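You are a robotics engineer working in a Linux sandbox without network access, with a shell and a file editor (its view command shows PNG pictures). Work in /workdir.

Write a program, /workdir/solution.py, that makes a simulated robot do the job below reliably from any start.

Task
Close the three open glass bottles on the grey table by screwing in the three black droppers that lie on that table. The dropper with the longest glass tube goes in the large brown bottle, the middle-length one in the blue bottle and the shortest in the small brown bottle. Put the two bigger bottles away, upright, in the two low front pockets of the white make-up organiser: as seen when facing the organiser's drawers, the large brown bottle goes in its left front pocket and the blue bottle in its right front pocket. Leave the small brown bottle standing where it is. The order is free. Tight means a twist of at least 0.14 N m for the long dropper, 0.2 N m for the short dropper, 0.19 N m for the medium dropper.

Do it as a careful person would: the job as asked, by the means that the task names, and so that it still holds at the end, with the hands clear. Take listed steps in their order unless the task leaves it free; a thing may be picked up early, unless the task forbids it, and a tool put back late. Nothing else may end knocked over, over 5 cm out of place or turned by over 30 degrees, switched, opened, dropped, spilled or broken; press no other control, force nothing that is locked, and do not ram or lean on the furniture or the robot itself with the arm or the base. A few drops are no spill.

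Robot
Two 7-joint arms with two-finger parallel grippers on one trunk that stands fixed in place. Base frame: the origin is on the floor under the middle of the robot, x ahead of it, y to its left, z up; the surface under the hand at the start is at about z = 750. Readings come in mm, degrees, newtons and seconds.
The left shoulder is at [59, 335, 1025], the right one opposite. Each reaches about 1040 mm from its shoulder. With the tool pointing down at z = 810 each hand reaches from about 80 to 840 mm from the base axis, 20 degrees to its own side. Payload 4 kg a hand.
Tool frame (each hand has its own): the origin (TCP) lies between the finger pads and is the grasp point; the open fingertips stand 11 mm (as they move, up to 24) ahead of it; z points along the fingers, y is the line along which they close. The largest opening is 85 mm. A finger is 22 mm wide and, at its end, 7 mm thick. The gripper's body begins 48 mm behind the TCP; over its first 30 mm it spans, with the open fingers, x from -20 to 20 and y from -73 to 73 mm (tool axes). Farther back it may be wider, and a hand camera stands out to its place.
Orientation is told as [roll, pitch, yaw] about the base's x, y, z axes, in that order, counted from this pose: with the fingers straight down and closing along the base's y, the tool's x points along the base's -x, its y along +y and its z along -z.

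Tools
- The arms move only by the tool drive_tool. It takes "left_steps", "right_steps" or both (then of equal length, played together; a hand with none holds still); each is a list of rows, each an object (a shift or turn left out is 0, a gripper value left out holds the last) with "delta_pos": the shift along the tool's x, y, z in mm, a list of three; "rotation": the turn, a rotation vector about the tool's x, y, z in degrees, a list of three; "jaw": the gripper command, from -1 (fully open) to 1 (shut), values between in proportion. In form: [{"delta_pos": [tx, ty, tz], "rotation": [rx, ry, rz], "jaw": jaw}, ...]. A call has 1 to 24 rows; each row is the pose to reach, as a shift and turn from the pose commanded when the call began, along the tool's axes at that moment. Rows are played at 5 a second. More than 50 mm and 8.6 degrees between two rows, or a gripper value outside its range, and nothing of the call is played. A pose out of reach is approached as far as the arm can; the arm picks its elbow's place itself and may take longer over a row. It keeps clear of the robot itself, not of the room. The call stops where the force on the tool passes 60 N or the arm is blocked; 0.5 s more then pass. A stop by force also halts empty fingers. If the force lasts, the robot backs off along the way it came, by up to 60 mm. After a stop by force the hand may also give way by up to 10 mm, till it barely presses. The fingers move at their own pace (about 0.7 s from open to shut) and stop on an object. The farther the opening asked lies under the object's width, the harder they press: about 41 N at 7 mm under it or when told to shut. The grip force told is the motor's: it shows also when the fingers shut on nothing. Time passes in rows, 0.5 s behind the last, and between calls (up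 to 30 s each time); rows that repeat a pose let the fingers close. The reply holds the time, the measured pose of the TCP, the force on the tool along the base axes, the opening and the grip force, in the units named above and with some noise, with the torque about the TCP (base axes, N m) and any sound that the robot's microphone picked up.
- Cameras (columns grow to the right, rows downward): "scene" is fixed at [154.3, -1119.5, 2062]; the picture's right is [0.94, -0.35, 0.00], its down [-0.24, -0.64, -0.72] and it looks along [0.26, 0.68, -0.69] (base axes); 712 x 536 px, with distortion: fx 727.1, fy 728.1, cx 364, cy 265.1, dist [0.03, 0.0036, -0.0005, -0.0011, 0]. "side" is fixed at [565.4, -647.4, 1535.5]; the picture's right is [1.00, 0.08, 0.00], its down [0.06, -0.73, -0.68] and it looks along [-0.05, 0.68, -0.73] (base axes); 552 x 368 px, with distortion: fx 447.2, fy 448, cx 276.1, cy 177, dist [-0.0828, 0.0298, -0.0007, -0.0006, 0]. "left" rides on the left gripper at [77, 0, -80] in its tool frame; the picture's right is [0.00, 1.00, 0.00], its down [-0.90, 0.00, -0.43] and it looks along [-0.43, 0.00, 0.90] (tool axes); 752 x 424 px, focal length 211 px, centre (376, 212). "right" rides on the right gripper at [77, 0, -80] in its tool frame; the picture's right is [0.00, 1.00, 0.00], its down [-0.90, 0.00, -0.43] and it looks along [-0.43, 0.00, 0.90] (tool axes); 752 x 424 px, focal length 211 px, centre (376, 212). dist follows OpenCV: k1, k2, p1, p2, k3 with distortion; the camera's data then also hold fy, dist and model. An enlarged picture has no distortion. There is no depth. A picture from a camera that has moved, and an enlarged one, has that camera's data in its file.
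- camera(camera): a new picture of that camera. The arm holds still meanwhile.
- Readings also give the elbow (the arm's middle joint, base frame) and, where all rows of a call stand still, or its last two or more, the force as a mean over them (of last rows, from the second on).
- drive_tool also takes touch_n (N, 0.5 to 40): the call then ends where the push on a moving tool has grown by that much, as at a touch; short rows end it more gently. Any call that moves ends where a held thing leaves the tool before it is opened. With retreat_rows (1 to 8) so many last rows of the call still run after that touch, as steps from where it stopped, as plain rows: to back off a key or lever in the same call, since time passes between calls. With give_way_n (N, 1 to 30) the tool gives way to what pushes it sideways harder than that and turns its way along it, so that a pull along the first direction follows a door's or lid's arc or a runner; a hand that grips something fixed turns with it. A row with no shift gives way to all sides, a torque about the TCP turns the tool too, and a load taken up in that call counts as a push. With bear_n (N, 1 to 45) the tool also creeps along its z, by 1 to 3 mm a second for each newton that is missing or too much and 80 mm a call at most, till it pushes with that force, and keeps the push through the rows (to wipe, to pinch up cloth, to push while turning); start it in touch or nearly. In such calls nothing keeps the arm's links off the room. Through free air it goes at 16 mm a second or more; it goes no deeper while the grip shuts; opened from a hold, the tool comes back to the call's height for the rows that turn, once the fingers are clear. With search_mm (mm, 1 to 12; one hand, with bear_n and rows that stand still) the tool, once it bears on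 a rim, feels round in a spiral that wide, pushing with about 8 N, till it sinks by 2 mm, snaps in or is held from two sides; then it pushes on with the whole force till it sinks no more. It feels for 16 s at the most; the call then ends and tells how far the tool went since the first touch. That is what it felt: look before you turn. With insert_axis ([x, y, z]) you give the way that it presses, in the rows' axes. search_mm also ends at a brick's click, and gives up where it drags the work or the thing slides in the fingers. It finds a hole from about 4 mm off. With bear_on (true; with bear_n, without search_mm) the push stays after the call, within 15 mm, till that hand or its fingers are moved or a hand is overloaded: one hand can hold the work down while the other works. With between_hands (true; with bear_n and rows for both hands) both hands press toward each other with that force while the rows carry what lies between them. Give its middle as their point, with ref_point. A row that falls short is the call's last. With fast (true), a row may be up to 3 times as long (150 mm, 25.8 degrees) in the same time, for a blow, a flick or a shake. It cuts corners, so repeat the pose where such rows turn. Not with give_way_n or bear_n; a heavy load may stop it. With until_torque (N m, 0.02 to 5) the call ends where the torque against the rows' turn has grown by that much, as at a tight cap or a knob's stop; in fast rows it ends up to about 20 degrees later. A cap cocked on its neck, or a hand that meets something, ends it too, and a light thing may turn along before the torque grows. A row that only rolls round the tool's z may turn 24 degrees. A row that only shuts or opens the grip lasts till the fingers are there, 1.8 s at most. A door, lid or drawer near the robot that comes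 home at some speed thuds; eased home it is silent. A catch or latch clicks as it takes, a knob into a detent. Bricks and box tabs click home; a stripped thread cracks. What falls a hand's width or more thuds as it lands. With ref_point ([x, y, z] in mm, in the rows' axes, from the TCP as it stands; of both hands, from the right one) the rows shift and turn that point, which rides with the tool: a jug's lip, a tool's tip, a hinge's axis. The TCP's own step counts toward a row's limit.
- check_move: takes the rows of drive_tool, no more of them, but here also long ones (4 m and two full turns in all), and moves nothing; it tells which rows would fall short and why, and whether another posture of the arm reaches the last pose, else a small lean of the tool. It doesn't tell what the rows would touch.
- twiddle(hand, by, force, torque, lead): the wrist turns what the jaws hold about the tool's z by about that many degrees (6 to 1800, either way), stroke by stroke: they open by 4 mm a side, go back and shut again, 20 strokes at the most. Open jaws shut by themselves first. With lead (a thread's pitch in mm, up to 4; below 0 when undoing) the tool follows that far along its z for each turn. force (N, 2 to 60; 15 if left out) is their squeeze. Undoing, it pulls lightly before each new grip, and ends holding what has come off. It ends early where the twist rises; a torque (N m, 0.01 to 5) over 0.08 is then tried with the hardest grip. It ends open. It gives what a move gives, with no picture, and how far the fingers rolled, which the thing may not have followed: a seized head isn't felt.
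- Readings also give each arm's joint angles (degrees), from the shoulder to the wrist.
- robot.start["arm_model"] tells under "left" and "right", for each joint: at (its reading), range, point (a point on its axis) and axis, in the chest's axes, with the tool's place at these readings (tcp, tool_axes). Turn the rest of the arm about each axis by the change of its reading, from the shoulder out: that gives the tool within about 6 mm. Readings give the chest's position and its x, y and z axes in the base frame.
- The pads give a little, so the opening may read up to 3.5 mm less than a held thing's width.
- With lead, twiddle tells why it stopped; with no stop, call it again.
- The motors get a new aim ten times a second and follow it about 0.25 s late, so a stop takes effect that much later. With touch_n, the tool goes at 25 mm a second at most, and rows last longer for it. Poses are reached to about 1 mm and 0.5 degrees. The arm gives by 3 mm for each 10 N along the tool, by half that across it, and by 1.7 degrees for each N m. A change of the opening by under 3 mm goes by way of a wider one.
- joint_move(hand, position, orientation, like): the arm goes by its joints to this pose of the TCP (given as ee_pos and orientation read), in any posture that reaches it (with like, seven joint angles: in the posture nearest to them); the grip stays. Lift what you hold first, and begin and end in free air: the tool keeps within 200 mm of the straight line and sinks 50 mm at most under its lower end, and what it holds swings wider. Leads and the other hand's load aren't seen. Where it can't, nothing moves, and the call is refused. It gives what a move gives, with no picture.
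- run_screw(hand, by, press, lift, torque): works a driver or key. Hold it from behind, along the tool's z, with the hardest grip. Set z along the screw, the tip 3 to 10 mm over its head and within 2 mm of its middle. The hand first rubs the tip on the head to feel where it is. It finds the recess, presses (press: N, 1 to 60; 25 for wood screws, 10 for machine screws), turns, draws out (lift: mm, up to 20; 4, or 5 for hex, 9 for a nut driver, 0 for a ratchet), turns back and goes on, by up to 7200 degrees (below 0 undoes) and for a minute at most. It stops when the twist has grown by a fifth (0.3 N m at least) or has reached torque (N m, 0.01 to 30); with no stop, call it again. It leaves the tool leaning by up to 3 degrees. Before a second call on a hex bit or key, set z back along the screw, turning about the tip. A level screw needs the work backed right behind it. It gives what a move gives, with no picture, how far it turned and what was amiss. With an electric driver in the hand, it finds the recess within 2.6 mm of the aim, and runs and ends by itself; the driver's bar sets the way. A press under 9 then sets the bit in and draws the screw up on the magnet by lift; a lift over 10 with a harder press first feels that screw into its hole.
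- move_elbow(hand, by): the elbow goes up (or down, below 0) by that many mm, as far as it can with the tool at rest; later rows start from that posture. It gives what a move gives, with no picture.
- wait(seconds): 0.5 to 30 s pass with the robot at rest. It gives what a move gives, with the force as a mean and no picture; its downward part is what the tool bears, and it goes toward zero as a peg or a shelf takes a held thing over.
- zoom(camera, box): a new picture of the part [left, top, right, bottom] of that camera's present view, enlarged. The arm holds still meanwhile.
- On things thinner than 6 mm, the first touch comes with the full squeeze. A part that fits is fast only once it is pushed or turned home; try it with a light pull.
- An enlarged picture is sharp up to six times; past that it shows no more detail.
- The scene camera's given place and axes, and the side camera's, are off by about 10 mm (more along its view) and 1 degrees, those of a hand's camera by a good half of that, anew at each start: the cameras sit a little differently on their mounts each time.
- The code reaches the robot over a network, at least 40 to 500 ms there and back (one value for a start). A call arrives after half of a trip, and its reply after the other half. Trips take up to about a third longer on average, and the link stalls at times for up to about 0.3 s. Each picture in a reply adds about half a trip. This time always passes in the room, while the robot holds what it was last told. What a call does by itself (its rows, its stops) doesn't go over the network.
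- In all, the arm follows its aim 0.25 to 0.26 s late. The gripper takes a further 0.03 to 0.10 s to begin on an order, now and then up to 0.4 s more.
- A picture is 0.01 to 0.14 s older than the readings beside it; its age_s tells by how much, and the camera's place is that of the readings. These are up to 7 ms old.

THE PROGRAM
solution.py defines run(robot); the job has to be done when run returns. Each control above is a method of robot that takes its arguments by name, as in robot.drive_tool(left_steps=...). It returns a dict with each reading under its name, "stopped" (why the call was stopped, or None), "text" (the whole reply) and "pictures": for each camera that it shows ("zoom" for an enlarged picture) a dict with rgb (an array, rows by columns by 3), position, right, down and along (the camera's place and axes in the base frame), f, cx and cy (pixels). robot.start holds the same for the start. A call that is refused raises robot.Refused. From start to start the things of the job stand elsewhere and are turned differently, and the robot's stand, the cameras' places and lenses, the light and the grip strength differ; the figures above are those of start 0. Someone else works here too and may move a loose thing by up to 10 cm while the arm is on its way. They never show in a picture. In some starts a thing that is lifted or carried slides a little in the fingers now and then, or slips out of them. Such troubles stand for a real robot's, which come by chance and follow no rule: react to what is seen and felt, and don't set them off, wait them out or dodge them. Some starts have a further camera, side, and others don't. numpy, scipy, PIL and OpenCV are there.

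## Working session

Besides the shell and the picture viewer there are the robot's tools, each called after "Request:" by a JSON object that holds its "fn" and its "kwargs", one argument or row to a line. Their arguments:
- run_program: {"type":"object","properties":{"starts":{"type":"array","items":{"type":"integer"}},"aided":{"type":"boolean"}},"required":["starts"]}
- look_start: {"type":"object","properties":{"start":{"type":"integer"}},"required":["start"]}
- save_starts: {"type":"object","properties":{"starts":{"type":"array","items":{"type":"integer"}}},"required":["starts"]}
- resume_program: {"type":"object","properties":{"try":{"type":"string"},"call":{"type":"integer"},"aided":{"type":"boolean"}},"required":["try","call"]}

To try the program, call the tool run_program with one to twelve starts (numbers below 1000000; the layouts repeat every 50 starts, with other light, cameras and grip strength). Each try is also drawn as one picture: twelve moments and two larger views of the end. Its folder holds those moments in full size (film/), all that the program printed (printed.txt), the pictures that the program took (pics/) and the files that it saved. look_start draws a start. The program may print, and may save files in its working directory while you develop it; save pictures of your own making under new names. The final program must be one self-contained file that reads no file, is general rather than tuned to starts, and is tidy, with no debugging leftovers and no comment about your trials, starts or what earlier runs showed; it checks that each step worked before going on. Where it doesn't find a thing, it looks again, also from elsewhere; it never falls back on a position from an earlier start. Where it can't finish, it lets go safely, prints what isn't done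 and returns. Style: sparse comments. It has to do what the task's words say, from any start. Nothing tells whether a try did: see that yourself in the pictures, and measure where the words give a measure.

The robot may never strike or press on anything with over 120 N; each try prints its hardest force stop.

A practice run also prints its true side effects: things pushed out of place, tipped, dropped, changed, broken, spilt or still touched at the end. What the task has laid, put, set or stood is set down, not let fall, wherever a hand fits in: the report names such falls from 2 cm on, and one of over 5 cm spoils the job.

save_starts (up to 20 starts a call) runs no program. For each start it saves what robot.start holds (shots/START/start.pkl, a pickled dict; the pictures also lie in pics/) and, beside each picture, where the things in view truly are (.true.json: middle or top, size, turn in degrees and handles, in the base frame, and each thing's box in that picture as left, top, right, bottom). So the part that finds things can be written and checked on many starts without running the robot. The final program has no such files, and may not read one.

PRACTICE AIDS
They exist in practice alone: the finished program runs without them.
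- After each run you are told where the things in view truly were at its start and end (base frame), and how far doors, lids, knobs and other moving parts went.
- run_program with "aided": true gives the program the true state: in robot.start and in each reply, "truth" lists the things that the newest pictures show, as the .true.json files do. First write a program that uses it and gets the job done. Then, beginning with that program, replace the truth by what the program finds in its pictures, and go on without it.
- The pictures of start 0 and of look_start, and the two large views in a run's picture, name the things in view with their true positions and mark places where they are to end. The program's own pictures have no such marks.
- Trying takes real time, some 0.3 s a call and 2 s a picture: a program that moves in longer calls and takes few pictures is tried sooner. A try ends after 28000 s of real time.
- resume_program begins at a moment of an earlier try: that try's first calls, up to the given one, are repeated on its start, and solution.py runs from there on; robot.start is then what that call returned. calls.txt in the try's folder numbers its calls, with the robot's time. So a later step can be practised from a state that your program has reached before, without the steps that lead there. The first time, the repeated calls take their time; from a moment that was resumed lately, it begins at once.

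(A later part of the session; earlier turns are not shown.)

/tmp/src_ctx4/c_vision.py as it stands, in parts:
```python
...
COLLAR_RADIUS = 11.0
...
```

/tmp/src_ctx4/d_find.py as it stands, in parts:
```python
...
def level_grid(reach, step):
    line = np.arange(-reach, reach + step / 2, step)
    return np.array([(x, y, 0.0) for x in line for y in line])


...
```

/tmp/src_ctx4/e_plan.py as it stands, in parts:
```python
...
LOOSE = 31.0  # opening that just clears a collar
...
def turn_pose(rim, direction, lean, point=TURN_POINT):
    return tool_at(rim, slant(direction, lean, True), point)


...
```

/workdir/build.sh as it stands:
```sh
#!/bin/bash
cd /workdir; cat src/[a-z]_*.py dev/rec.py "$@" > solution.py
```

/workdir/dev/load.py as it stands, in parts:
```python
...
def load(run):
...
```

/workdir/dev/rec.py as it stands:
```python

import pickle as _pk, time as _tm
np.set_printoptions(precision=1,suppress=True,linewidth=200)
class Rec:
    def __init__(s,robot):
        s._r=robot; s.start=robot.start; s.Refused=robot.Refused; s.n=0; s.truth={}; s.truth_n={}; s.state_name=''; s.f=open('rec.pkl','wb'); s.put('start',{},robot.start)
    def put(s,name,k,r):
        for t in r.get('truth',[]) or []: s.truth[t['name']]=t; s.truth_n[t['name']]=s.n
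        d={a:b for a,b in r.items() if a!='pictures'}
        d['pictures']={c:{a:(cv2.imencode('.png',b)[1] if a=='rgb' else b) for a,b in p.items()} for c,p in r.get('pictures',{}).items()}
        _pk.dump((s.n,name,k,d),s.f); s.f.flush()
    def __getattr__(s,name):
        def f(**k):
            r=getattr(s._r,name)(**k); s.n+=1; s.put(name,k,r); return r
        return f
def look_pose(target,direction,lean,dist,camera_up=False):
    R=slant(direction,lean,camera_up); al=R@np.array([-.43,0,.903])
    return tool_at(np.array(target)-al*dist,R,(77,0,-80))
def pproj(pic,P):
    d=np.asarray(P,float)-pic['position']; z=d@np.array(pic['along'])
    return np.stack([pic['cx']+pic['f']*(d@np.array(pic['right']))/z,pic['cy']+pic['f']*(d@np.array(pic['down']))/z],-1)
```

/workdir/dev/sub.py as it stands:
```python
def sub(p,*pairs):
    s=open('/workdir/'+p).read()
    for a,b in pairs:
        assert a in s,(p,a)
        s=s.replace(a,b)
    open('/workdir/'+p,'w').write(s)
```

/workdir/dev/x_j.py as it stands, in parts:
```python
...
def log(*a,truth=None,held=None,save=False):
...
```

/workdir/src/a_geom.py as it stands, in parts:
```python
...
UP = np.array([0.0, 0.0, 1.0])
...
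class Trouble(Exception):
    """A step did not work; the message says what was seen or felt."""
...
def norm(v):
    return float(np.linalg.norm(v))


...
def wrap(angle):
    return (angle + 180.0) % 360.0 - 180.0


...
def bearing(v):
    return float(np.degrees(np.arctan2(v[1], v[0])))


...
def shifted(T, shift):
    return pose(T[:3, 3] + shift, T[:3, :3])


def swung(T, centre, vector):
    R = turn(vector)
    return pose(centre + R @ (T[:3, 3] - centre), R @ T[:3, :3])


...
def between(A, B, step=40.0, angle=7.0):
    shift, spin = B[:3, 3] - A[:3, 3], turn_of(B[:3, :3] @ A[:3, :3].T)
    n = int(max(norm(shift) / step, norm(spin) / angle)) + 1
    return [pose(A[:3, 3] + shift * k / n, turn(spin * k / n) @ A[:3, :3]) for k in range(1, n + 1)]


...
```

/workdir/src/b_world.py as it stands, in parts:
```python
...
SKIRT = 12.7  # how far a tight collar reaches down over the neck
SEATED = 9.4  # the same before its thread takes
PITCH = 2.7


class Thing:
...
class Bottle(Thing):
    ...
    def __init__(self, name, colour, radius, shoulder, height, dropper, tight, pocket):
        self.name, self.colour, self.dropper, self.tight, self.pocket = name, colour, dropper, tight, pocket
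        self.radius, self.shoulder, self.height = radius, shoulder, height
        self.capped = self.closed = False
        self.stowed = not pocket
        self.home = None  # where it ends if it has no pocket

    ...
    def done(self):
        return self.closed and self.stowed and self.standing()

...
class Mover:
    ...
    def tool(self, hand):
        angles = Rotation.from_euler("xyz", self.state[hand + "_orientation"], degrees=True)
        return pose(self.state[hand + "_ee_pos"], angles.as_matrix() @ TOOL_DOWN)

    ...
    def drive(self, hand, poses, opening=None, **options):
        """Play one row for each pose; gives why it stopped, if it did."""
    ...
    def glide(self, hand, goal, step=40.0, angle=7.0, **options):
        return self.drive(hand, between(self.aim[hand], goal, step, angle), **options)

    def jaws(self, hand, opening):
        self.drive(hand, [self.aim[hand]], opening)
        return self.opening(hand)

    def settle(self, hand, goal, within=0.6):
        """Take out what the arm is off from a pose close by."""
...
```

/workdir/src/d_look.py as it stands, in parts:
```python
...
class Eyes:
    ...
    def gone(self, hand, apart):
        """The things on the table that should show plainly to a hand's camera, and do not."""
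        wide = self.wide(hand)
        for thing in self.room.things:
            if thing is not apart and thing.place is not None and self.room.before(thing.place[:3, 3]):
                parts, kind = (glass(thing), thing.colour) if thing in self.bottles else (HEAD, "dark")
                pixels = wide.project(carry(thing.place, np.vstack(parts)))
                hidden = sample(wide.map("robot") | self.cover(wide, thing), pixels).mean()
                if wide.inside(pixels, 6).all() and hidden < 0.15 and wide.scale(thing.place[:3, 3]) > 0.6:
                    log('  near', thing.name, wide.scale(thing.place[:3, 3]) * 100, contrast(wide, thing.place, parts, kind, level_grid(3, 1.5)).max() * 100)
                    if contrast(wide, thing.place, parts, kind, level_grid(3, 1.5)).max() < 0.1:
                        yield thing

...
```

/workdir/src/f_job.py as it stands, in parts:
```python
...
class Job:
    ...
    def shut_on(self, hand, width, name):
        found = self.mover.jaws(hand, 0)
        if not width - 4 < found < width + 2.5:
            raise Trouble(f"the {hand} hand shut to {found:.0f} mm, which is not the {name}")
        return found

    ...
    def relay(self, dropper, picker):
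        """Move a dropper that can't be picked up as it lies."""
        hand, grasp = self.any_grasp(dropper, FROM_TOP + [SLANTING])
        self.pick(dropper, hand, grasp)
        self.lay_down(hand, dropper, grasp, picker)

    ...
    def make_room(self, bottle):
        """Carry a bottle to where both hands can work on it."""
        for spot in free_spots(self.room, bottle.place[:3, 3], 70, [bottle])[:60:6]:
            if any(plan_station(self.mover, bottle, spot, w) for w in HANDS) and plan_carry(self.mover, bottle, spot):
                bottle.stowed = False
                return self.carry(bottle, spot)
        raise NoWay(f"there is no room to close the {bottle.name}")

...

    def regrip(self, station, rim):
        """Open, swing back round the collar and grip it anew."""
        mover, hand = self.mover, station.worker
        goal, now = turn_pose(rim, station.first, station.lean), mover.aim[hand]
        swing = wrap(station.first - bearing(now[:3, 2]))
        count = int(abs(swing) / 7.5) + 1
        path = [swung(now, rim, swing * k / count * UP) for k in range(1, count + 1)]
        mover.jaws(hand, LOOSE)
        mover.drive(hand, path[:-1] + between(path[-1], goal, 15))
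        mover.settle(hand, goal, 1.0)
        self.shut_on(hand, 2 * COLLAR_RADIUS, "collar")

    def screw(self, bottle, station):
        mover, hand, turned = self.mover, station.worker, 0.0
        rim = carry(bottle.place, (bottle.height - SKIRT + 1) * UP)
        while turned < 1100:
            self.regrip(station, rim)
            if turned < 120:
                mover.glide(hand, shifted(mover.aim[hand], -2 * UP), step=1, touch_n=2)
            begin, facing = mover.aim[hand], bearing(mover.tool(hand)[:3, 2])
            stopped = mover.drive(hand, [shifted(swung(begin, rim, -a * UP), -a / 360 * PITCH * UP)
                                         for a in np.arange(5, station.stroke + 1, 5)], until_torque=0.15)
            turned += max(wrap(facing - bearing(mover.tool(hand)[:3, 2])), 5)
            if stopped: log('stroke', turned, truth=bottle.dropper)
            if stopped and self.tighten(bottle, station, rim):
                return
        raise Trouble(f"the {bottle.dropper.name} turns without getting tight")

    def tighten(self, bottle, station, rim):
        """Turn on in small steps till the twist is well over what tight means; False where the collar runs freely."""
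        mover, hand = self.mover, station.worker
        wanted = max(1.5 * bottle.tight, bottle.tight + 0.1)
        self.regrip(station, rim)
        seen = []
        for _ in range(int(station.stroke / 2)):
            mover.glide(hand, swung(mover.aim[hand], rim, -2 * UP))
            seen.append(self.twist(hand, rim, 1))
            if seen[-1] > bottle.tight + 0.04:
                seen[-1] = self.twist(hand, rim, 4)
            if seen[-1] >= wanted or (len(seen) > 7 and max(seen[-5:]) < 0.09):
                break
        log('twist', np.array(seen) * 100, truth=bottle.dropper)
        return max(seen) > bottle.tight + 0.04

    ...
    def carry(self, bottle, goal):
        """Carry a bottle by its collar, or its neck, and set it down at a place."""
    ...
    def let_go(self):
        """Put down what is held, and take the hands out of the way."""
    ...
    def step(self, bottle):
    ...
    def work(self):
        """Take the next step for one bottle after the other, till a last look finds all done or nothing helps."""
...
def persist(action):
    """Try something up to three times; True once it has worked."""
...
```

View /workdir/runs/028_start59/film.png

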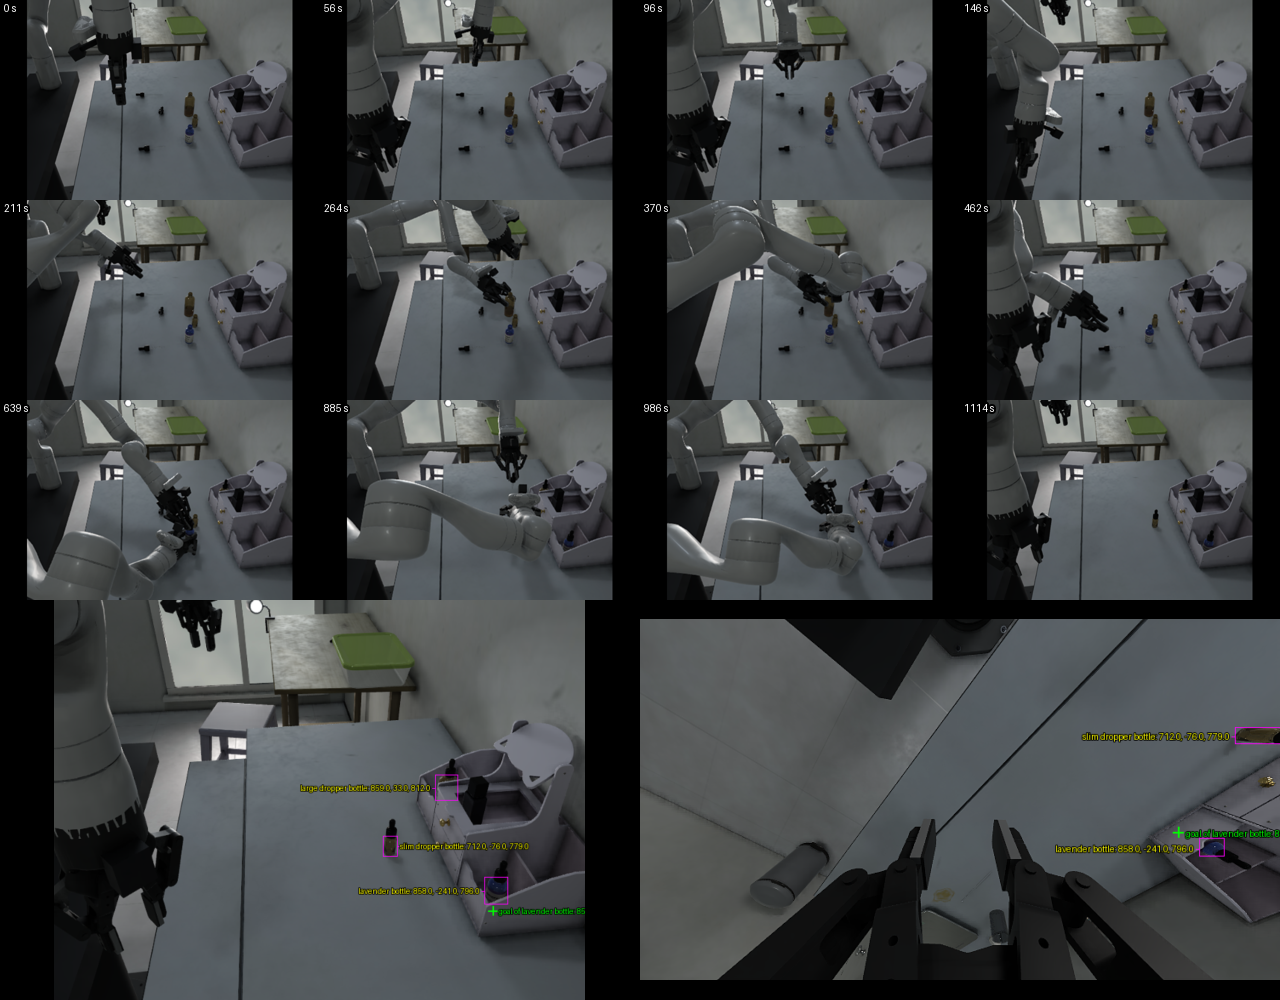

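```bash
cd /workdir && cat > dev/tw.py <<'E'
import sys,glob,os,pickle,re; import numpy as np
BN={'large':'large dropper bottle','blue':'lavender bottle','small':'slim dropper bottle'}
DN={'large':'long dropper','blue':'medium dropper','small':'short dropper'}
for p in sorted(sum([glob.glob('/workdir/runs/'+g) for g in sys.argv[1:]],[])):
    R={}; truth={}; TT={}
    with open(p+'/rec.pkl','rb') as f:
        while True:
            try: n,name,k,d=pickle.load(f)
            except EOFError: break
            d.pop('pictures'); R[n]=(name,d)
            for t in d.get('truth',[]) or []: truth[t['name']]=t
            TT[n]=dict(truth)
    out=[]
    for l in open(p+'/log.txt'):
        w=l.split()
        if len(w)>3 and w[2]=='step': b=w[3]
        if len(w)>3 and w[2]=='station': wk=w[3].split('=')[1]; ho=w[4].split('=')[1]
        if len(w)>3 and w[2]=='twist':
            n=int(w[0]); ax=np.array(TT[n][BN[b]]['centre'],float)
            def tw(h,d): return d[h+'_ft_torque'][2]+np.cross((np.array(d[h+'_ee_pos'])-ax)/1000,d[h+'_mean force'])[2]
            ds=[R[k][1] for k in range(n-3,n+1)]
            out.append(f"{b} {np.mean([tw(wk,d) for d in ds]):.2f}/{-np.mean([tw(ho,d) for d in ds]):.2f} Fz{np.mean([d[wk+'_mean force'][2] for d in ds]):.0f} Fl{np.linalg.norm(np.mean([d[wk+'_mean force'][:2] for d in ds],0)):.0f}")
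    print(os.path.basename(p),' | '.join(out))
E
python dev/tw.py '028_*' '027_*'; python - <<'E'
import pickle
with open('/workdir/runs/028_start57/rec.pkl','rb') as f:
    while True:
        n,name,k,d=pickle.load(f)
        if n==374: print([t for t in d['truth'] if 'dropper' in t['name']]); print(d['text'][:1500]); break
E
```

```text
027_start24 large 0.28/0.28 Fz2 Fl1 | blue 0.29/0.29 Fz3 Fl0 | small 0.31/0.29 Fz-0 Fl3
027_start25 large 0.25/0.25 Fz0 Fl0 | blue 0.30/0.29 Fz0 Fl1 | small 0.32/0.29 Fz0 Fl0
027_start26 large 0.27/0.25 Fz0 Fl0 | blue 0.31/0.31 Fz-0 Fl0 | small 0.32/0.31 Fz0 Fl1
027_start27 large 0.24/0.23 Fz2 Fl1 | blue 0.31/0.29 Fz-0 Fl0 | small 0.34/0.32 Fz-1 Fl1
027_start28 large 0.29/0.29 Fz1 Fl3 | blue 0.32/0.33 Fz-0 Fl0 | small 0.33/0.34 Fz3 Fl1
027_start29 large 0.27/0.25 Fz0 Fl2 | blue 0.31/0.31 Fz0 Fl1 | small 0.30/0.29 Fz0 Fl2
027_start50 large 0.25/0.24 Fz0 Fl2 | blue 0.30/0.31 Fz-0 Fl2 | small 0.31/0.28 Fz0 Fl1
027_start51 large 0.25/0.25 Fz0 Fl2 | blue 0.31/0.29 Fz-0 Fl2 | small 0.33/0.30 Fz-0 Fl1
027_start52 large 0.24/0.24 Fz-0 Fl1 | blue 0.30/0.29 Fz0 Fl3 | small 0.32/0.31 Fz-0 Fl1
027_start53 large 0.24/0.26 Fz0 Fl1 | blue 0.31/0.28 Fz0 Fl1 | small 0.31/0.31 Fz0 Fl2
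028_start54 large 0.24/0.21 Fz0 Fl2 | blue 0.31/0.29 Fz0 Fl1 | small 0.30/0.31 Fz3 Fl0
028_start55 large 0.27/0.23 Fz0 Fl2 | blue 0.30/0.29 Fz0 Fl1 | small 0.31/0.31 Fz-0 Fl2
028_start56 large 0.28/0.28 Fz0 Fl1 | blue 0.33/0.31 Fz-2 Fl2 | small 0.32/0.30 Fz3 Fl0
028_start57 large 0.25/0.25 Fz0 Fl3 | blue 0.30/0.29 Fz-0 Fl3 | small 0.32/0.32 Fz4 Fl1
028_start58 large 0.26/0.24 Fz3 Fl2 | blue 0.29/0.28 Fz1 Fl2 | small 0.32/0.31 Fz-0 Fl1
028_start59 large 0.26/0.25 Fz0 Fl1 | blue 0.30/0.29 Fz0 Fl1 | small 0.31/0.29 Fz2 Fl0
028_start60 large 0.33/0.32 Fz0 Fl1 | blue 0.30/0.29 Fz0 Fl0 | small 0.31/0.34 Fz0 Fl3
028_start61 large 0.27/0.27 Fz0 Fl2 | blue 0.32/0.30 Fz-0 Fl0 | small 0.30/0.30 Fz3 Fl2
028_start62 large 0.28/0.30 Fz-0 Fl0 | blue 0.29/0.27 Fz0 Fl0 | small 0.32/0.31 Fz-0 Fl1
028_start63 large 0.25/0.23 Fz-0 Fl0 | blue 0.32/0.33 Fz-0 Fl2 | small 0.32/0.31 Fz0 Fl1
[{'name': 'large dropper bottle', 'centre': [859.0, 108.0, 812.0], 'size': [42.0, 42.0, 111.0], 'yaw': -78.0, 'tilt': 0, 'foot_top_z': [757.0, 868.0]}, {'name': 'slim dropper bottle', 'centre': [726.0, 12.0, 779.0], 'size': [25.0, 25.0, 58.0], 'yaw': -20.0, 'tilt': 0, 'foot_top_z': [750.0, 808.0]}, {'name': 'medium dropper', 'centre': [710.0, -129.0, 807.0], 'size': [21.0, 21.0, 97.0], 'yaw': -16.0, 'tilt': 1, 'foot_top_z': [758.0, 856.0]}, {'name': 'short dropper', 'centre': [584.0, -35.0, 761.0], 'size': [21.0, 21.0, 76.0], 'yaw': 165.0, 'tilt': 90, 'foot_top_z': [747.0, 775.0]}, {'name': 'long dropper', 'centre': [859.0, 108.0, 830.0], 'size': [21.0, 21.0, 129.0], 'yaw': 82.0, 'tilt': 0, 'foot_top_z': [765.0, 894.0]}]
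time: 656.6
left_ee_pos: [699.0, -118.1, 841.0]
left_orientation: [-0.4, 44.8, 134.4]
left_contact_force: [0.4, 2.2, -0.4]
left_mean force: [0.73, 2.55, -0.12]
left_ft_torque: [0.05, 0.0, 0.34]
left_width: 21.4
left_gripper_force: 25.0
left_joint angles: [21.9, 55.1, -17.2, 79.3, 14.9, 3.7, 4.6]
left_elbow: [379.6, 206.7, 1265.6]
right_ee_pos: [705.5, -136.7, 791.7]
right_orientation: [-0.5, 78.3, -121.6]
right_contact_force: [-1.0, -2.9, 0.0]
right_mean force: [-0.85, -2.66, -0.02]
right_ft_torque: [0.12, -0.05, -0.27]
right_width: 31.5
right_gripper_force: 24.9
right_joint angles: [-27.5, 78.5, -32.2, 89.8, 88.6, -45.6, -11.2]
right_elbow: [423.1, -524.4, 1112.7]
chest position: [-0.1, 0.1, 1024.7]
chest axes: [[1.0, 0.0, 0.0], [0.0, 1.0, 0.0], [0.0, 0.0, 1.0]]
```

```bash
cd /workdir && for f in runs/02[2378]_*/log.txt; do awk '$3=="step"{b=$4} $3=="stroke"{s=$4} $3=="twist"{print b,s,$(NF-2),$NF}' $f; done | python -c "
import sys,collections,numpy as np
d=collections.defaultdict(list)
for l in sys.stdin:
    w=l.split(); d[w[0]].append((float(w[1]),float(w[2].strip('],')),w[3]))
for k,v in d.items(): print(k,len(v),sorted(round(x[0]) for x in v),collections.Counter(x[1:] for x in v))
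"
```

```text
large 39 [442, 442, 442, 443, 443, 443, 444, 444, 444, 444, 444, 445, 445, 445, 446, 446, 446, 446, 446, 446, 447, 447, 448, 449, 449, 449, 450, 450, 450, 450, 450, 451, 451, 451, 451, 451, 451, 453, 453] Counter({(823.0, 't0'): 38, (823.0, 't1'): 1})
blue 39 [438, 438, 438, 439, 439, 439, 439, 439, 439, 439, 439, 439, 440, 440, 440, 440, 440, 440, 440, 440, 440, 441, 441, 441, 441, 441, 441, 442, 442, 442, 443, 443, 444, 444, 444, 446, 446, 446, 447] Counter({(807.0, 't0'): 36, (807.0, 't1'): 3})
small 37 [436, 438, 438, 438, 438, 439, 439, 440, 440, 441, 441, 441, 442, 442, 442, 444, 444, 444, 444, 444, 445, 445, 445, 445, 446, 446, 447, 447, 447, 448, 448, 448, 450, 450, 452, 452, 453] Counter({(796.0, 't0'): 23, (797.0, 't0'): 10, (796.0, 't1'): 2, (797.0, 't2'): 1, (797.0, 't1'): 1})
```

```bash
cd /workdir && python - <<'E'
exec(open('dev/sub.py').read())
J='src/f_job.py'; s=open(J).read()
a=s.index('    def regrip(self'); b=s.index('    def tighten(self')
s=s[:a]+'''    def regrip(self, station, rim, direction):
        """Open, swing round the collar and grip it anew."""
        mover, hand = self.mover, station.worker
        goal, now = turn_pose(rim, direction, station.lean), mover.aim[hand]
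        swing = wrap(direction - bearing(now[:3, 2]))
        count = int(abs(swing) / 7.5) + 1
        path = [swung(now, rim, swing * k / count * UP) for k in range(1, count + 1)]
        mover.jaws(hand, LOOSE)
        mover.drive(hand, path[:-1] + between(path[-1], goal, 15))
        mover.settle(hand, goal, 1.0)
        self.shut_on(hand, 2 * COLLAR_RADIUS, "collar")

    def stroke(self, bottle, station, rim, sense, torque):
        """Turn the collar along its thread, in (sense 1) or out (-1); gives why it stopped, if it did."""
        mover, hand = self.mover, station.worker
        begin, facing = mover.aim[hand], bearing(mover.tool(hand)[:3, 2])
        stopped = mover.drive(hand, [shifted(swung(begin, rim, -a * UP), -a / 360 * PITCH * UP)
                                     for a in sense * np.arange(5, station.stroke + 1, 5)], until_torque=torque)
        bottle.turned = max(bottle.turned + wrap(facing - bearing(mover.tool(hand)[:3, 2])), 0.0)
        return stopped

    def screw(self, bottle, station):
        mover, hand = self.mover, station.worker
        rim = carry(bottle.place, (bottle.height - SKIRT + 1) * UP)
        for count in range(int(1200 / station.stroke)):
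            self.regrip(station, rim, station.first)
            if count < 2 or bottle.turned < 110:
                mover.glide(hand, shifted(mover.aim[hand], -2 * UP), step=1, touch_n=2)
            if not self.stroke(bottle, station, rim, 1, 0.15):
                continue
            log('stroke', bottle.turned, truth=bottle.dropper)
            if bottle.turned < ASKEW:
                for _ in range(int(bottle.turned / station.stroke) + 2):
                    self.regrip(station, rim, station.first - station.stroke)
                    self.stroke(bottle, station, rim, -1, 0.5)
                log('backed off', bottle.turned, truth=bottle.dropper)
            elif self.tighten(bottle, station, rim):
                return
        raise Trouble(f"the {bottle.dropper.name} does not screw down tight")

'''+s[b:]
s=s.replace('''        self.regrip(station, rim)
        seen = []''','''        self.regrip(station, rim, station.first)
        seen = []''')
open(J,'w').write(s)
sub('src/b_world.py',('PITCH = 2.7\n','PITCH = 2.7\nASKEW = 250.0  # a collar that binds within so many degrees sits askew, and is turned back\n'),
('''        self.stowed = not pocket
''','''        self.turned = 0.0  # how far its dropper has been screwed in
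        self.stowed = not pocket
'''))
sub('src/d_look.py',('level_grid(3, 1.5)).max() < 0.1:','level_grid(3, 1.5)).max() < 0.18:'))
E
grep -n " step " runs/028_start61/log.txt
cat > dev/x_test.py <<'E'
def until(i):
    J=JOB; b=J.bottles[i]
    for _ in range(6):
        if b.done(): break
        try: log('step',b.name,save=True); J.step(b)
        except Trouble as t: log('TROUBLE',str(t)); persist(J.recover)
def askew():
    global ASKEW
    J=JOB; ASKEW=500; old=J.stroke
    def st(b,s,r,sense,t):
        global ASKEW
        if sense<0: ASKEW=250
        o=old(b,s,r,sense,t); log(' st',sense,b.turned,bool(o),J.mover.state[s.worker+'_contact_force']); return o
    J.stroke=st
def wrong(th,d): th.place=shifted(th.place,d)
E
python - <<'E'
import re
n=[l.split()[0] for l in open('/workdir/runs/028_start61/log.txt') if ' step ' in l]
print(n)
open('/workdir/dev/x_r.py','w').write(f"RESUME=('028_start61',{n[2]},'wrong(JOB.bottles[2],(-30,-50,0)); askew(); until(1)')\n")
E
cat dev/x_r.py; ./build.sh dev/x_j.py dev/x_test.py dev/x_r.py
```

```text
9:80 153s step large brown bottle
24:194 346s step large brown bottle
36:222 402s step blue bottle
49:336 582s step blue bottle
60:365 633s step small brown bottle
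['80', '194', '222', '336', '365']
RESUME=('028_start61',222,'wrong(JOB.bottles[2],(-30,-50,0)); askew(); until(1)')
```

Request:
{"fn": "resume_program", "kwargs": {
  "try": "028_start61",
  "call": 222,
  "aided": true
}}

```text
start 61: the program ran to its end; ended at 861 s after 284 calls; force stops 0; side effects: none; picture: runs/029_start61/film.png
truly, at the start (base frame, mm): large dropper bottle middle [707.0, 165.0, 805.0], turned 18.0 degrees; lavender bottle middle [670.0, -96.0, 789.0], turned 56.0 degrees; slim dropper bottle middle [705.0, 60.0, 779.0], turned -20.0 degrees; organiser right front pocket top [837.0, -116.0, 757.0], turned -90.0 degrees; medium dropper middle [580.0, -130.0, 760.0], turned -90.0 degrees; long dropper middle [596.0, 210.0, 758.0], turned -90.0 degrees
truly, at the end (base frame, mm): large dropper bottle middle [836.0, 157.0, 812.0], turned 17.0 degrees; lavender bottle middle [838.0, -118.0, 796.0], turned 54.0 degrees; slim dropper bottle middle [705.0, 60.0, 779.0], turned -20.0 degrees; organiser left front pocket top [837.0, 153.0, 757.0], turned -90.0 degrees; organiser right front pocket top [837.0, -116.0, 757.0], turned -90.0 degrees; medium dropper middle [838.0, -118.0, 814.0], turned 177.0 degrees; organiser lid middle [871.0, 19.0, 870.0], turned to -0.0 degrees (shut 0.0, open 67.0); perfume cap middle [842.0, 35.0, 909.0], turned -82.0 degrees; perfume bottle middle [842.0, 35.0, 861.0], turned -82.0 degrees; organiser top drawer middle [874.0, 19.0, 830.0], slid to 0.0 (shut 0.0, open 140.0); make-up organiser middle [883.0, 18.0, 879.0], turned -90.0 degrees; organiser bottom drawer middle [874.0, 19.0, 773.0], slid to 0.0 (shut 0.0, open 140.0); swivel mirror middle [924.0, 19.0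, 988.0], turned to 124.2 degrees (shut 0.0, open 180.0); short dropper middle [634.0, 65.0, 761.0], turned 165.0 degrees; long dropper middle [836.0, 157.0, 830.0], turned 91.0 degrees; deodorant cap middle [879.0, -450.0, 843.0], turned -90.0 degrees
truly, parts that move: organiser lid turns from 0 (shut) to 67 (open) degrees: -0 at the start, -0 to -0 on the way, -0 at the end; organiser top drawer slides from 0 (shut) to 140 (open) mm: 0 at the start, 0 to 0 on the way, 0 at the end; swivel mirror turns from 0 (shut) to 180 (open) degrees: 124.1 at the start, 124.1 to 124.2 on the way, 124.2 at the end; organiser bottom drawer slides from 0 (shut) to 140 (open) mm: 0 at the start, 0 to 0 on the way, 0 at the end
229 416s TROUBLE the small brown bottle is not where it was
506 860s END [(True, np.True_), (True, True), (False, True)]
```

```bash
cd /workdir && cut -c1-150 runs/029_start61/log.txt | grep -v 'leg\|spot'
```

```text
222 402s step blue bottle
224 406s station worker=left holder=right hold=[60. 78. 40.] lean=45.0 first=-20.0 stroke=60.0 second=-70.0 back=[-27.4  75.2  -0. ] ease=33.0 hover=[
229 416s   near blue bottle 80.9 54.9
229 416s   near small brown bottle 79.7 0.0
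229 416s TROUBLE the small brown bottle is not where it was
249 440s step blue bottle
251 461s station worker=right holder=left hold=[-50.  78.  40.] lean=45.0 first=90.0 stroke=60.0 second=40.0 back=[-61.3 -51.4  -0. ] ease=37.6 hover=
256 471s   near blue bottle 78.2 57.8
256 471s   near short dropper 90.6 73.1
266 483s dropper [ 568.8 -130.3  761.6   -0.1    0.2] |T266 [580.0, -130.0, 760.0] y-90.0 t90
296 530s grip [-3.1  0.3 26.3] [-0.704, 0.0, 0.71] 2.8 1.6 |T296 [670.0, -95.0, 891.0] y180.0 t0 err [ 0.9  0.3 -1.6]
298 536s tube in 3.0
305 544s collar [ 0.2 -0.1 -7.6]
310 551s  st 1 60.2 False [-1.8, 0.3, 0.1]
316 560s  st 1 120.1 False [-0.3, 1.7, 0.2]
320 568s  st 1 180.0 False [0.8, 1.0, -0.3]
325 576s  st 1 239.9 False [1.3, 1.9, -0.2]
330 585s  st 1 299.5 False [-1.1, 0.7, -0.8]
336 595s  st 1 359.1 False [-0.5, 2.3, 1.6]
341 604s  st 1 418.9 False [0.7, -0.1, 1.0]
346 612s  st 1 442.8 True [-0.7, 1.1, 0.3]
346 612s stroke 442.8 |T346 [670.0, -95.0, 807.0] y97.0 t0
350 619s  st -1 383.0 False [1.9, -1.3, -0.8]
354 627s  st -1 322.9 False [-0.6, -2.2, -2.3]
358 635s  st -1 263.1 False [1.3, -0.5, -0.2]
363 643s  st -1 203.0 False [-1.3, 1.8, 3.2]
367 651s  st -1 143.2 False [0.2, -0.3, 2.8]
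371 658s  st -1 83.5 False [0.7, 1.9, 0.0]
375 666s  st -1 23.1 False [1.7, 0.6, 0.1]
379 674s  st -1 0.0 False [-0.4, -0.4, 0.0]
383 682s  st -1 0.0 False [0.1, 0.3, -0.3]
383 682s backed off 0.0 |T383 [670.0, -95.0, 811.0] y-85.0 t0
390 691s  st 1 59.9 False [-1.7, 0.9, 1.0]
395 700s  st 1 120.0 False [-1.6, 0.2, 1.4]
399 707s  st 1 180.1 False [0.3, 0.8, 0.0]
403 715s  st 1 240.2 False [-2.4, 1.1, 0.3]
407 722s  st 1 300.5 False [-1.1, 0.3, 1.4]
411 730s  st 1 360.5 False [-0.7, 1.4, 0.9]
415 738s  st 1 420.3 False [-2.9, -0.3, 0.2]
420 746s  st 1 461.1 True [-1.6, 0.5, 0.3]
420 746s stroke 461.1 |T420 [670.0, -95.0, 807.0] y-180.0 t0
473 801s twist [27.2 21.7 22.8 17.4 15.2 18.8 20.4 24.  27.3 26.7 31. ] |T473 [670.0, -95.0, 807.0] y176.0 t0
479 810s step blue bottle
487 832s   near small brown bottle 75.0 53.9
487 832s   near short dropper 85.3 78.8
502 857s down 0.0 True 21.2
506 860s END [(True, np.True_), (True, True), (False, True)]
```

```bash
cd /workdir && cat >> dev/x_test.py <<'E'
def once(name,count,f):
    J=JOB; old=getattr(J,name); c=[0]
    def g(*a,**k):
        c[0]+=1
        if c[0]==count: f(*a,**k)
        return old(*a,**k)
    setattr(J,name,g)
def drop(hand): JOB.mover.jaws(hand,42); JOB.mover.jaws(hand,0)
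def fail(*a): raise Trouble('test')
def testAB():
    once('check_grip',1,drop); once('stroke',3,fail); until(1)
    J=JOB; b=J.bottles[2]; J.let_go(); b.home=b.place[:3,3]
    try:
        log('relay'); J.relay(b.dropper,'left'); J.let_go(); log('make room'); J.make_room(b)
    except Trouble as t: log('TROUBLE',repr(t)); persist(J.recover)
    J.work(); J.let_go()
E
echo "RESUME=('028_start61',222,'testAB()')" > dev/x_r.py; ./build.sh dev/x_j.py dev/x_test.py dev/x_r.py
```

```text
(no output)
```

Request:
{"fn": "resume_program", "kwargs": {
  "try": "028_start61",
  "call": 222,
  "aided": true
}}

```text
start 61: the program ran to its end; ended at 1347 s after 545 calls; force stops 0; side effects: none; picture: runs/030_start61/film.png
truly, at the start (base frame, mm): large dropper bottle middle [707.0, 165.0, 805.0], turned 18.0 degrees; lavender bottle middle [670.0, -96.0, 789.0], turned 56.0 degrees; slim dropper bottle middle [705.0, 60.0, 779.0], turned -20.0 degrees; organiser right front pocket top [837.0, -116.0, 757.0], turned -90.0 degrees; medium dropper middle [580.0, -130.0, 760.0], turned -90.0 degrees; long dropper middle [596.0, 210.0, 758.0], turned -90.0 degrees
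truly, at the end (base frame, mm): large dropper bottle middle [836.0, 157.0, 812.0], turned 17.0 degrees; lavender bottle middle [838.0, -117.0, 796.0], turned 55.0 degrees; slim dropper bottle middle [705.0, 60.0, 779.0], turned -24.0 degrees; organiser right front pocket top [837.0, -116.0, 757.0], turned -90.0 degrees
truly, parts that move: organiser lid turns from 0 (shut) to 67 (open) degrees: -0 at the start, -0 to -0 on the way, -0 at the end; organiser top drawer slides from 0 (shut) to 140 (open) mm: 0 at the start, 0 to 0 on the way, 0 at the end; swivel mirror turns from 0 (shut) to 180 (open) degrees: 124.1 at the start, 124.1 to 124.2 on the way, 124.2 at the end; organiser bottom drawer slides from 0 (shut) to 140 (open) mm: 0 at the start, 0 to 0 on the way, 0 at the end
246 436s TROUBLE the medium dropper has slipped in the right hand
339 588s TROUBLE test
553 982s TROUBLE Trouble('the short dropper is not where it was')
762 1347s END [(True, np.True_), (True, np.True_), (True, True)]
```

```bash
cd /workdir && cut -c1-170 runs/030_start61/log.txt | grep -v 'leg\|near'
```

```text
222 402s step blue bottle
224 406s station worker=right holder=left hold=[-50.  78.  40.] lean=45.0 first=90.0 stroke=60.0 second=40.0 back=[-61.3 -51.4  -0. ] ease=37.5 hover=[669.7 -96.3 956.6]
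242 431s dropper [ 568.7 -130.4  761.4   -0.1    0.3] |T242 [580.0, -130.0, 760.0] y-90.0 t90
246 436s TROUBLE the medium dropper has slipped in the right hand
257 463s   spot large brown bottle left [836.1 156.4 756.9] 60.8 |T257 [836.0, 157.0, 812.0] y17.0 t0
258 463s   spot blue bottle left [670.2 -96.9 750. ] 71.0 |T258 [670.0, -96.0, 789.0] y56.0 t0
259 463s   spot small brown bottle left [705.2  59.6 750. ] 66.4 |T259 [705.0, 60.0, 779.0] y-20.0 t0
270 463s step blue bottle
272 484s station worker=right holder=left hold=[-50.  78.  40.] lean=45.0 first=90.0 stroke=60.0 second=40.0 back=[-61.3 -51.4  -0. ] ease=37.6 hover=[670.2 -96.9 956.6]
287 506s dropper [ 575.8 -141.3  761.7    2.     0.2] |T287 [587.0, -140.0, 761.0] y-88.0 t90
300 533s   spot blue bottle left [670.3 -96.1 750. ] 66.4 |T300 [670.0, -96.0, 789.0] y56.0 t0
303 536s   spot blue bottle left [670.1 -96.6 750. ] 70.7 |T303 [670.0, -96.0, 789.0] y56.0 t0
308 542s   spot blue bottle left [669.3 -97.3 750. ] 62.3 |T308 [669.0, -97.0, 790.0] y56.0 t0
317 554s grip [-4.1  0.2 25.7] [-0.702, 0.006, 0.712] 2.9 0.9 |T317 [669.0, -98.0, 891.0] y144.0 t0 err [ 1.   0.4 -0.9]
319 560s tube in 3.1
326 567s collar [ 0.1 -0.  -7.5]
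339 588s TROUBLE test
354 625s   spot large brown bottle left [836.2 156.5 756.9] 59.9 |T354 [836.0, 157.0, 812.0] y17.0 t0
355 625s   spot blue bottle left [672.3 -98.2 750. ] 91.0 |T355 [670.0, -96.0, 789.0] y56.0 t0
356 625s   spot small brown bottle left [705.3  59.8 750. ] 66.3 |T356 [705.0, 60.0, 779.0] y-20.0 t0
366 625s step blue bottle
368 646s station worker=right holder=left hold=[-50.  78.  40.] lean=45.0 first=90.0 stroke=60.0 second=40.0 back=[-61.3 -51.4  -0. ] ease=37.8 hover=[672.3 -98.2 956.6]
377 662s   spot blue bottle left [671.2 -98.  750. ] 87.8 |T377 [670.0, -96.0, 789.0] y56.0 t0
380 665s   spot blue bottle left [671.9 -98.6 750. ] 90.8 |T380 [670.0, -96.0, 789.0] y56.0 t0
385 671s   spot blue bottle left [672.3 -98.6 750. ] 82.5 |T385 [671.0, -97.0, 790.0] y55.0 t0
416 732s stroke 446.2 |T416 [672.0, -96.0, 807.0] y64.0 t0
449 766s twist [25.3 25.6 26.1 28.6 30.4] |T449 [672.0, -96.0, 807.0] y59.0 t0
455 775s step blue bottle
465 796s   spot blue bottle right [671.8 -95.6 750. ] 67.1 |T465 [672.0, -96.0, 789.0] y55.0 t0
468 799s   spot blue bottle right [671.7 -95.7 750. ] 73.4 |T468 [672.0, -96.0, 789.0] y55.0 t0
479 821s down 0.1 True 20.8
483 824s   spot blue bottle right [ 837.6 -117.1  756.9] 56.8 |T483 [838.0, -117.0, 796.0] y55.0 t0
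485 831s relay
504 864s dropper [ 634.1   64.   761.8 -105.4    0.1] |T504 [634.0, 65.0, 761.0] y165.0 t90
508 872s refused left [  8.3  55.5 -43.5  60.8 -25.9  22.6 -84.2] [  7.4  51.3 -48.8  65.2 -83.9 -29.  -53.4]
509 874s refused left [  7.5  54.5 -46.8  61.9 -32.5   4.5 -86.1] [  7.4  51.3 -48.8  65.2 -83.9 -29.  -53.4]
510 876s refused left [ 11.3  49.8 -36.5  63.6 -43.4  -7.3 -92.4] [  7.4  51.3 -48.8  65.2 -83.9 -29.  -53.4]
511 878s refused left [ 17.2  37.2 -18.8  66.  -53.8   3.3 -96.2] [ 27.7  38.1 -33.9  66.4 -88.2 -30.6 -79.1]
512 880s refused left [ 25.1  36.3 -15.4  66.1 -61.2  -5.3 -99.5] [ 27.7  38.1 -33.9  66.4 -88.2 -30.6 -79.1]
523 911s make room
530 931s   spot small brown bottle left [705.1  59.6 750. ] 72.0 |T530 [705.0, 60.0, 779.0] y-20.0 t0
533 933s   spot small brown bottle left [705.2  59.6 750. ] 69.9 |T533 [705.0, 60.0, 779.0] y-20.0 t0
540 943s down 0.3 True 16.6
544 946s   spot small brown bottle left [703.5  59.  749.7] 72.5 |T544 [703.0, 59.0, 779.0] y-20.0 t0
544 946s step small brown bottle
546 962s station worker=left holder=right hold=[80. 65. 21.] lean=45.0 first=-30.0 stroke=60.0 second=-80.0 back=[-13.9  78.8  -0. ] ease=32.4 hover=[703.5  59.  914.3]
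553 982s TROUBLE Trouble('the short dropper is not where it was')
Setback: the short dropper is not where it was
560 1014s   spot large brown bottle left [835.3 156.2 756.9] 59.3 |T560 [836.0, 157.0, 812.0] y17.0 t0
561 1014s   spot blue bottle left [ 837.5 -117.6  756.9] 63.9 |T561 [838.0, -117.0, 796.0] y55.0 t0
562 1014s   spot small brown bottle left [703.1  58.9 749.7] 66.1 |T562 [703.0, 59.0, 779.0] y-20.0 t0
574 1014s step small brown bottle
576 1035s station worker=left holder=right hold=[80. 70. 27.] lean=45.0 first=-30.0 stroke=60.0 second=-80.0 back=[-13.9  78.8  -0. ] ease=31.8 hover=[703.1  58.9 914.3]
591 1065s dropper [555.8  11.9 761.4 -35.   -0.3] |T591 [556.0, 12.0, 761.0] y55.0 t90
601 1092s   spot small brown bottle right [703.1  59.  749.7] 60.9 |T601 [703.0, 59.0, 779.0] y-20.0 t0
604 1095s   spot small brown bottle right [703.2  58.9 749.7] 61.4 |T604 [703.0, 59.0, 779.0] y-20.0 t0
613 1104s   spot small brown bottle right [703.3  59.6 749.7] 49.2 |T613 [703.0, 59.0, 779.0] y-20.0 t0
622 1116s grip [-3.8  0.1 26.8] [-0.702, 0.009, 0.712] 2.9 1.4 |T622 [703.0, 59.0, 860.0] y-58.0 t0 err [ 0.2 -0.3 -0.6]
625 1121s tube in 2.9
627 1125s collar [-0.1  0.3 -8. ]
664 1189s stroke 450.8 |T664 [703.0, 60.0, 797.0] y-140.0 t0
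717 1243s twist [21.8 13.4 21.3 25.2 24.4 28.4 28.3 29.6 25.3 32.3] |T717 [703.0, 61.0, 796.0] y-147.0 t0
723 1252s step small brown bottle
732 1279s   spot small brown bottle left [703.3  60.  749.7] 70.4 |T732 [703.0, 60.0, 779.0] y-24.0 t0
735 1282s   spot small brown bottle left [703.6  60.  749.7] 81.1 |T735 [703.0, 60.0, 779.0] y-24.0 t0
746 1294s down 0.4 True 21.2
750 1298s   spot small brown bottle left [705.7  60.1 749.2] 74.8 |T750 [705.0, 60.0, 779.0] y-24.0 t0
758 1330s   spot large brown bottle left [836.2 156.1 756.9] 61.1 |T758 [836.0, 157.0, 812.0] y17.0 t0
759 1330s   spot blue bottle left [ 838.6 -118.1  756.9] 64.9 |T759 [838.0, -117.0, 796.0] y55.0 t0
760 1330s   spot small brown bottle left [706.7  59.8 749.2] 79.8 |T760 [705.0, 60.0, 779.0] y-24.0 t0
762 1347s END [(True, np.True_), (True, np.True_), (True, True)]
```

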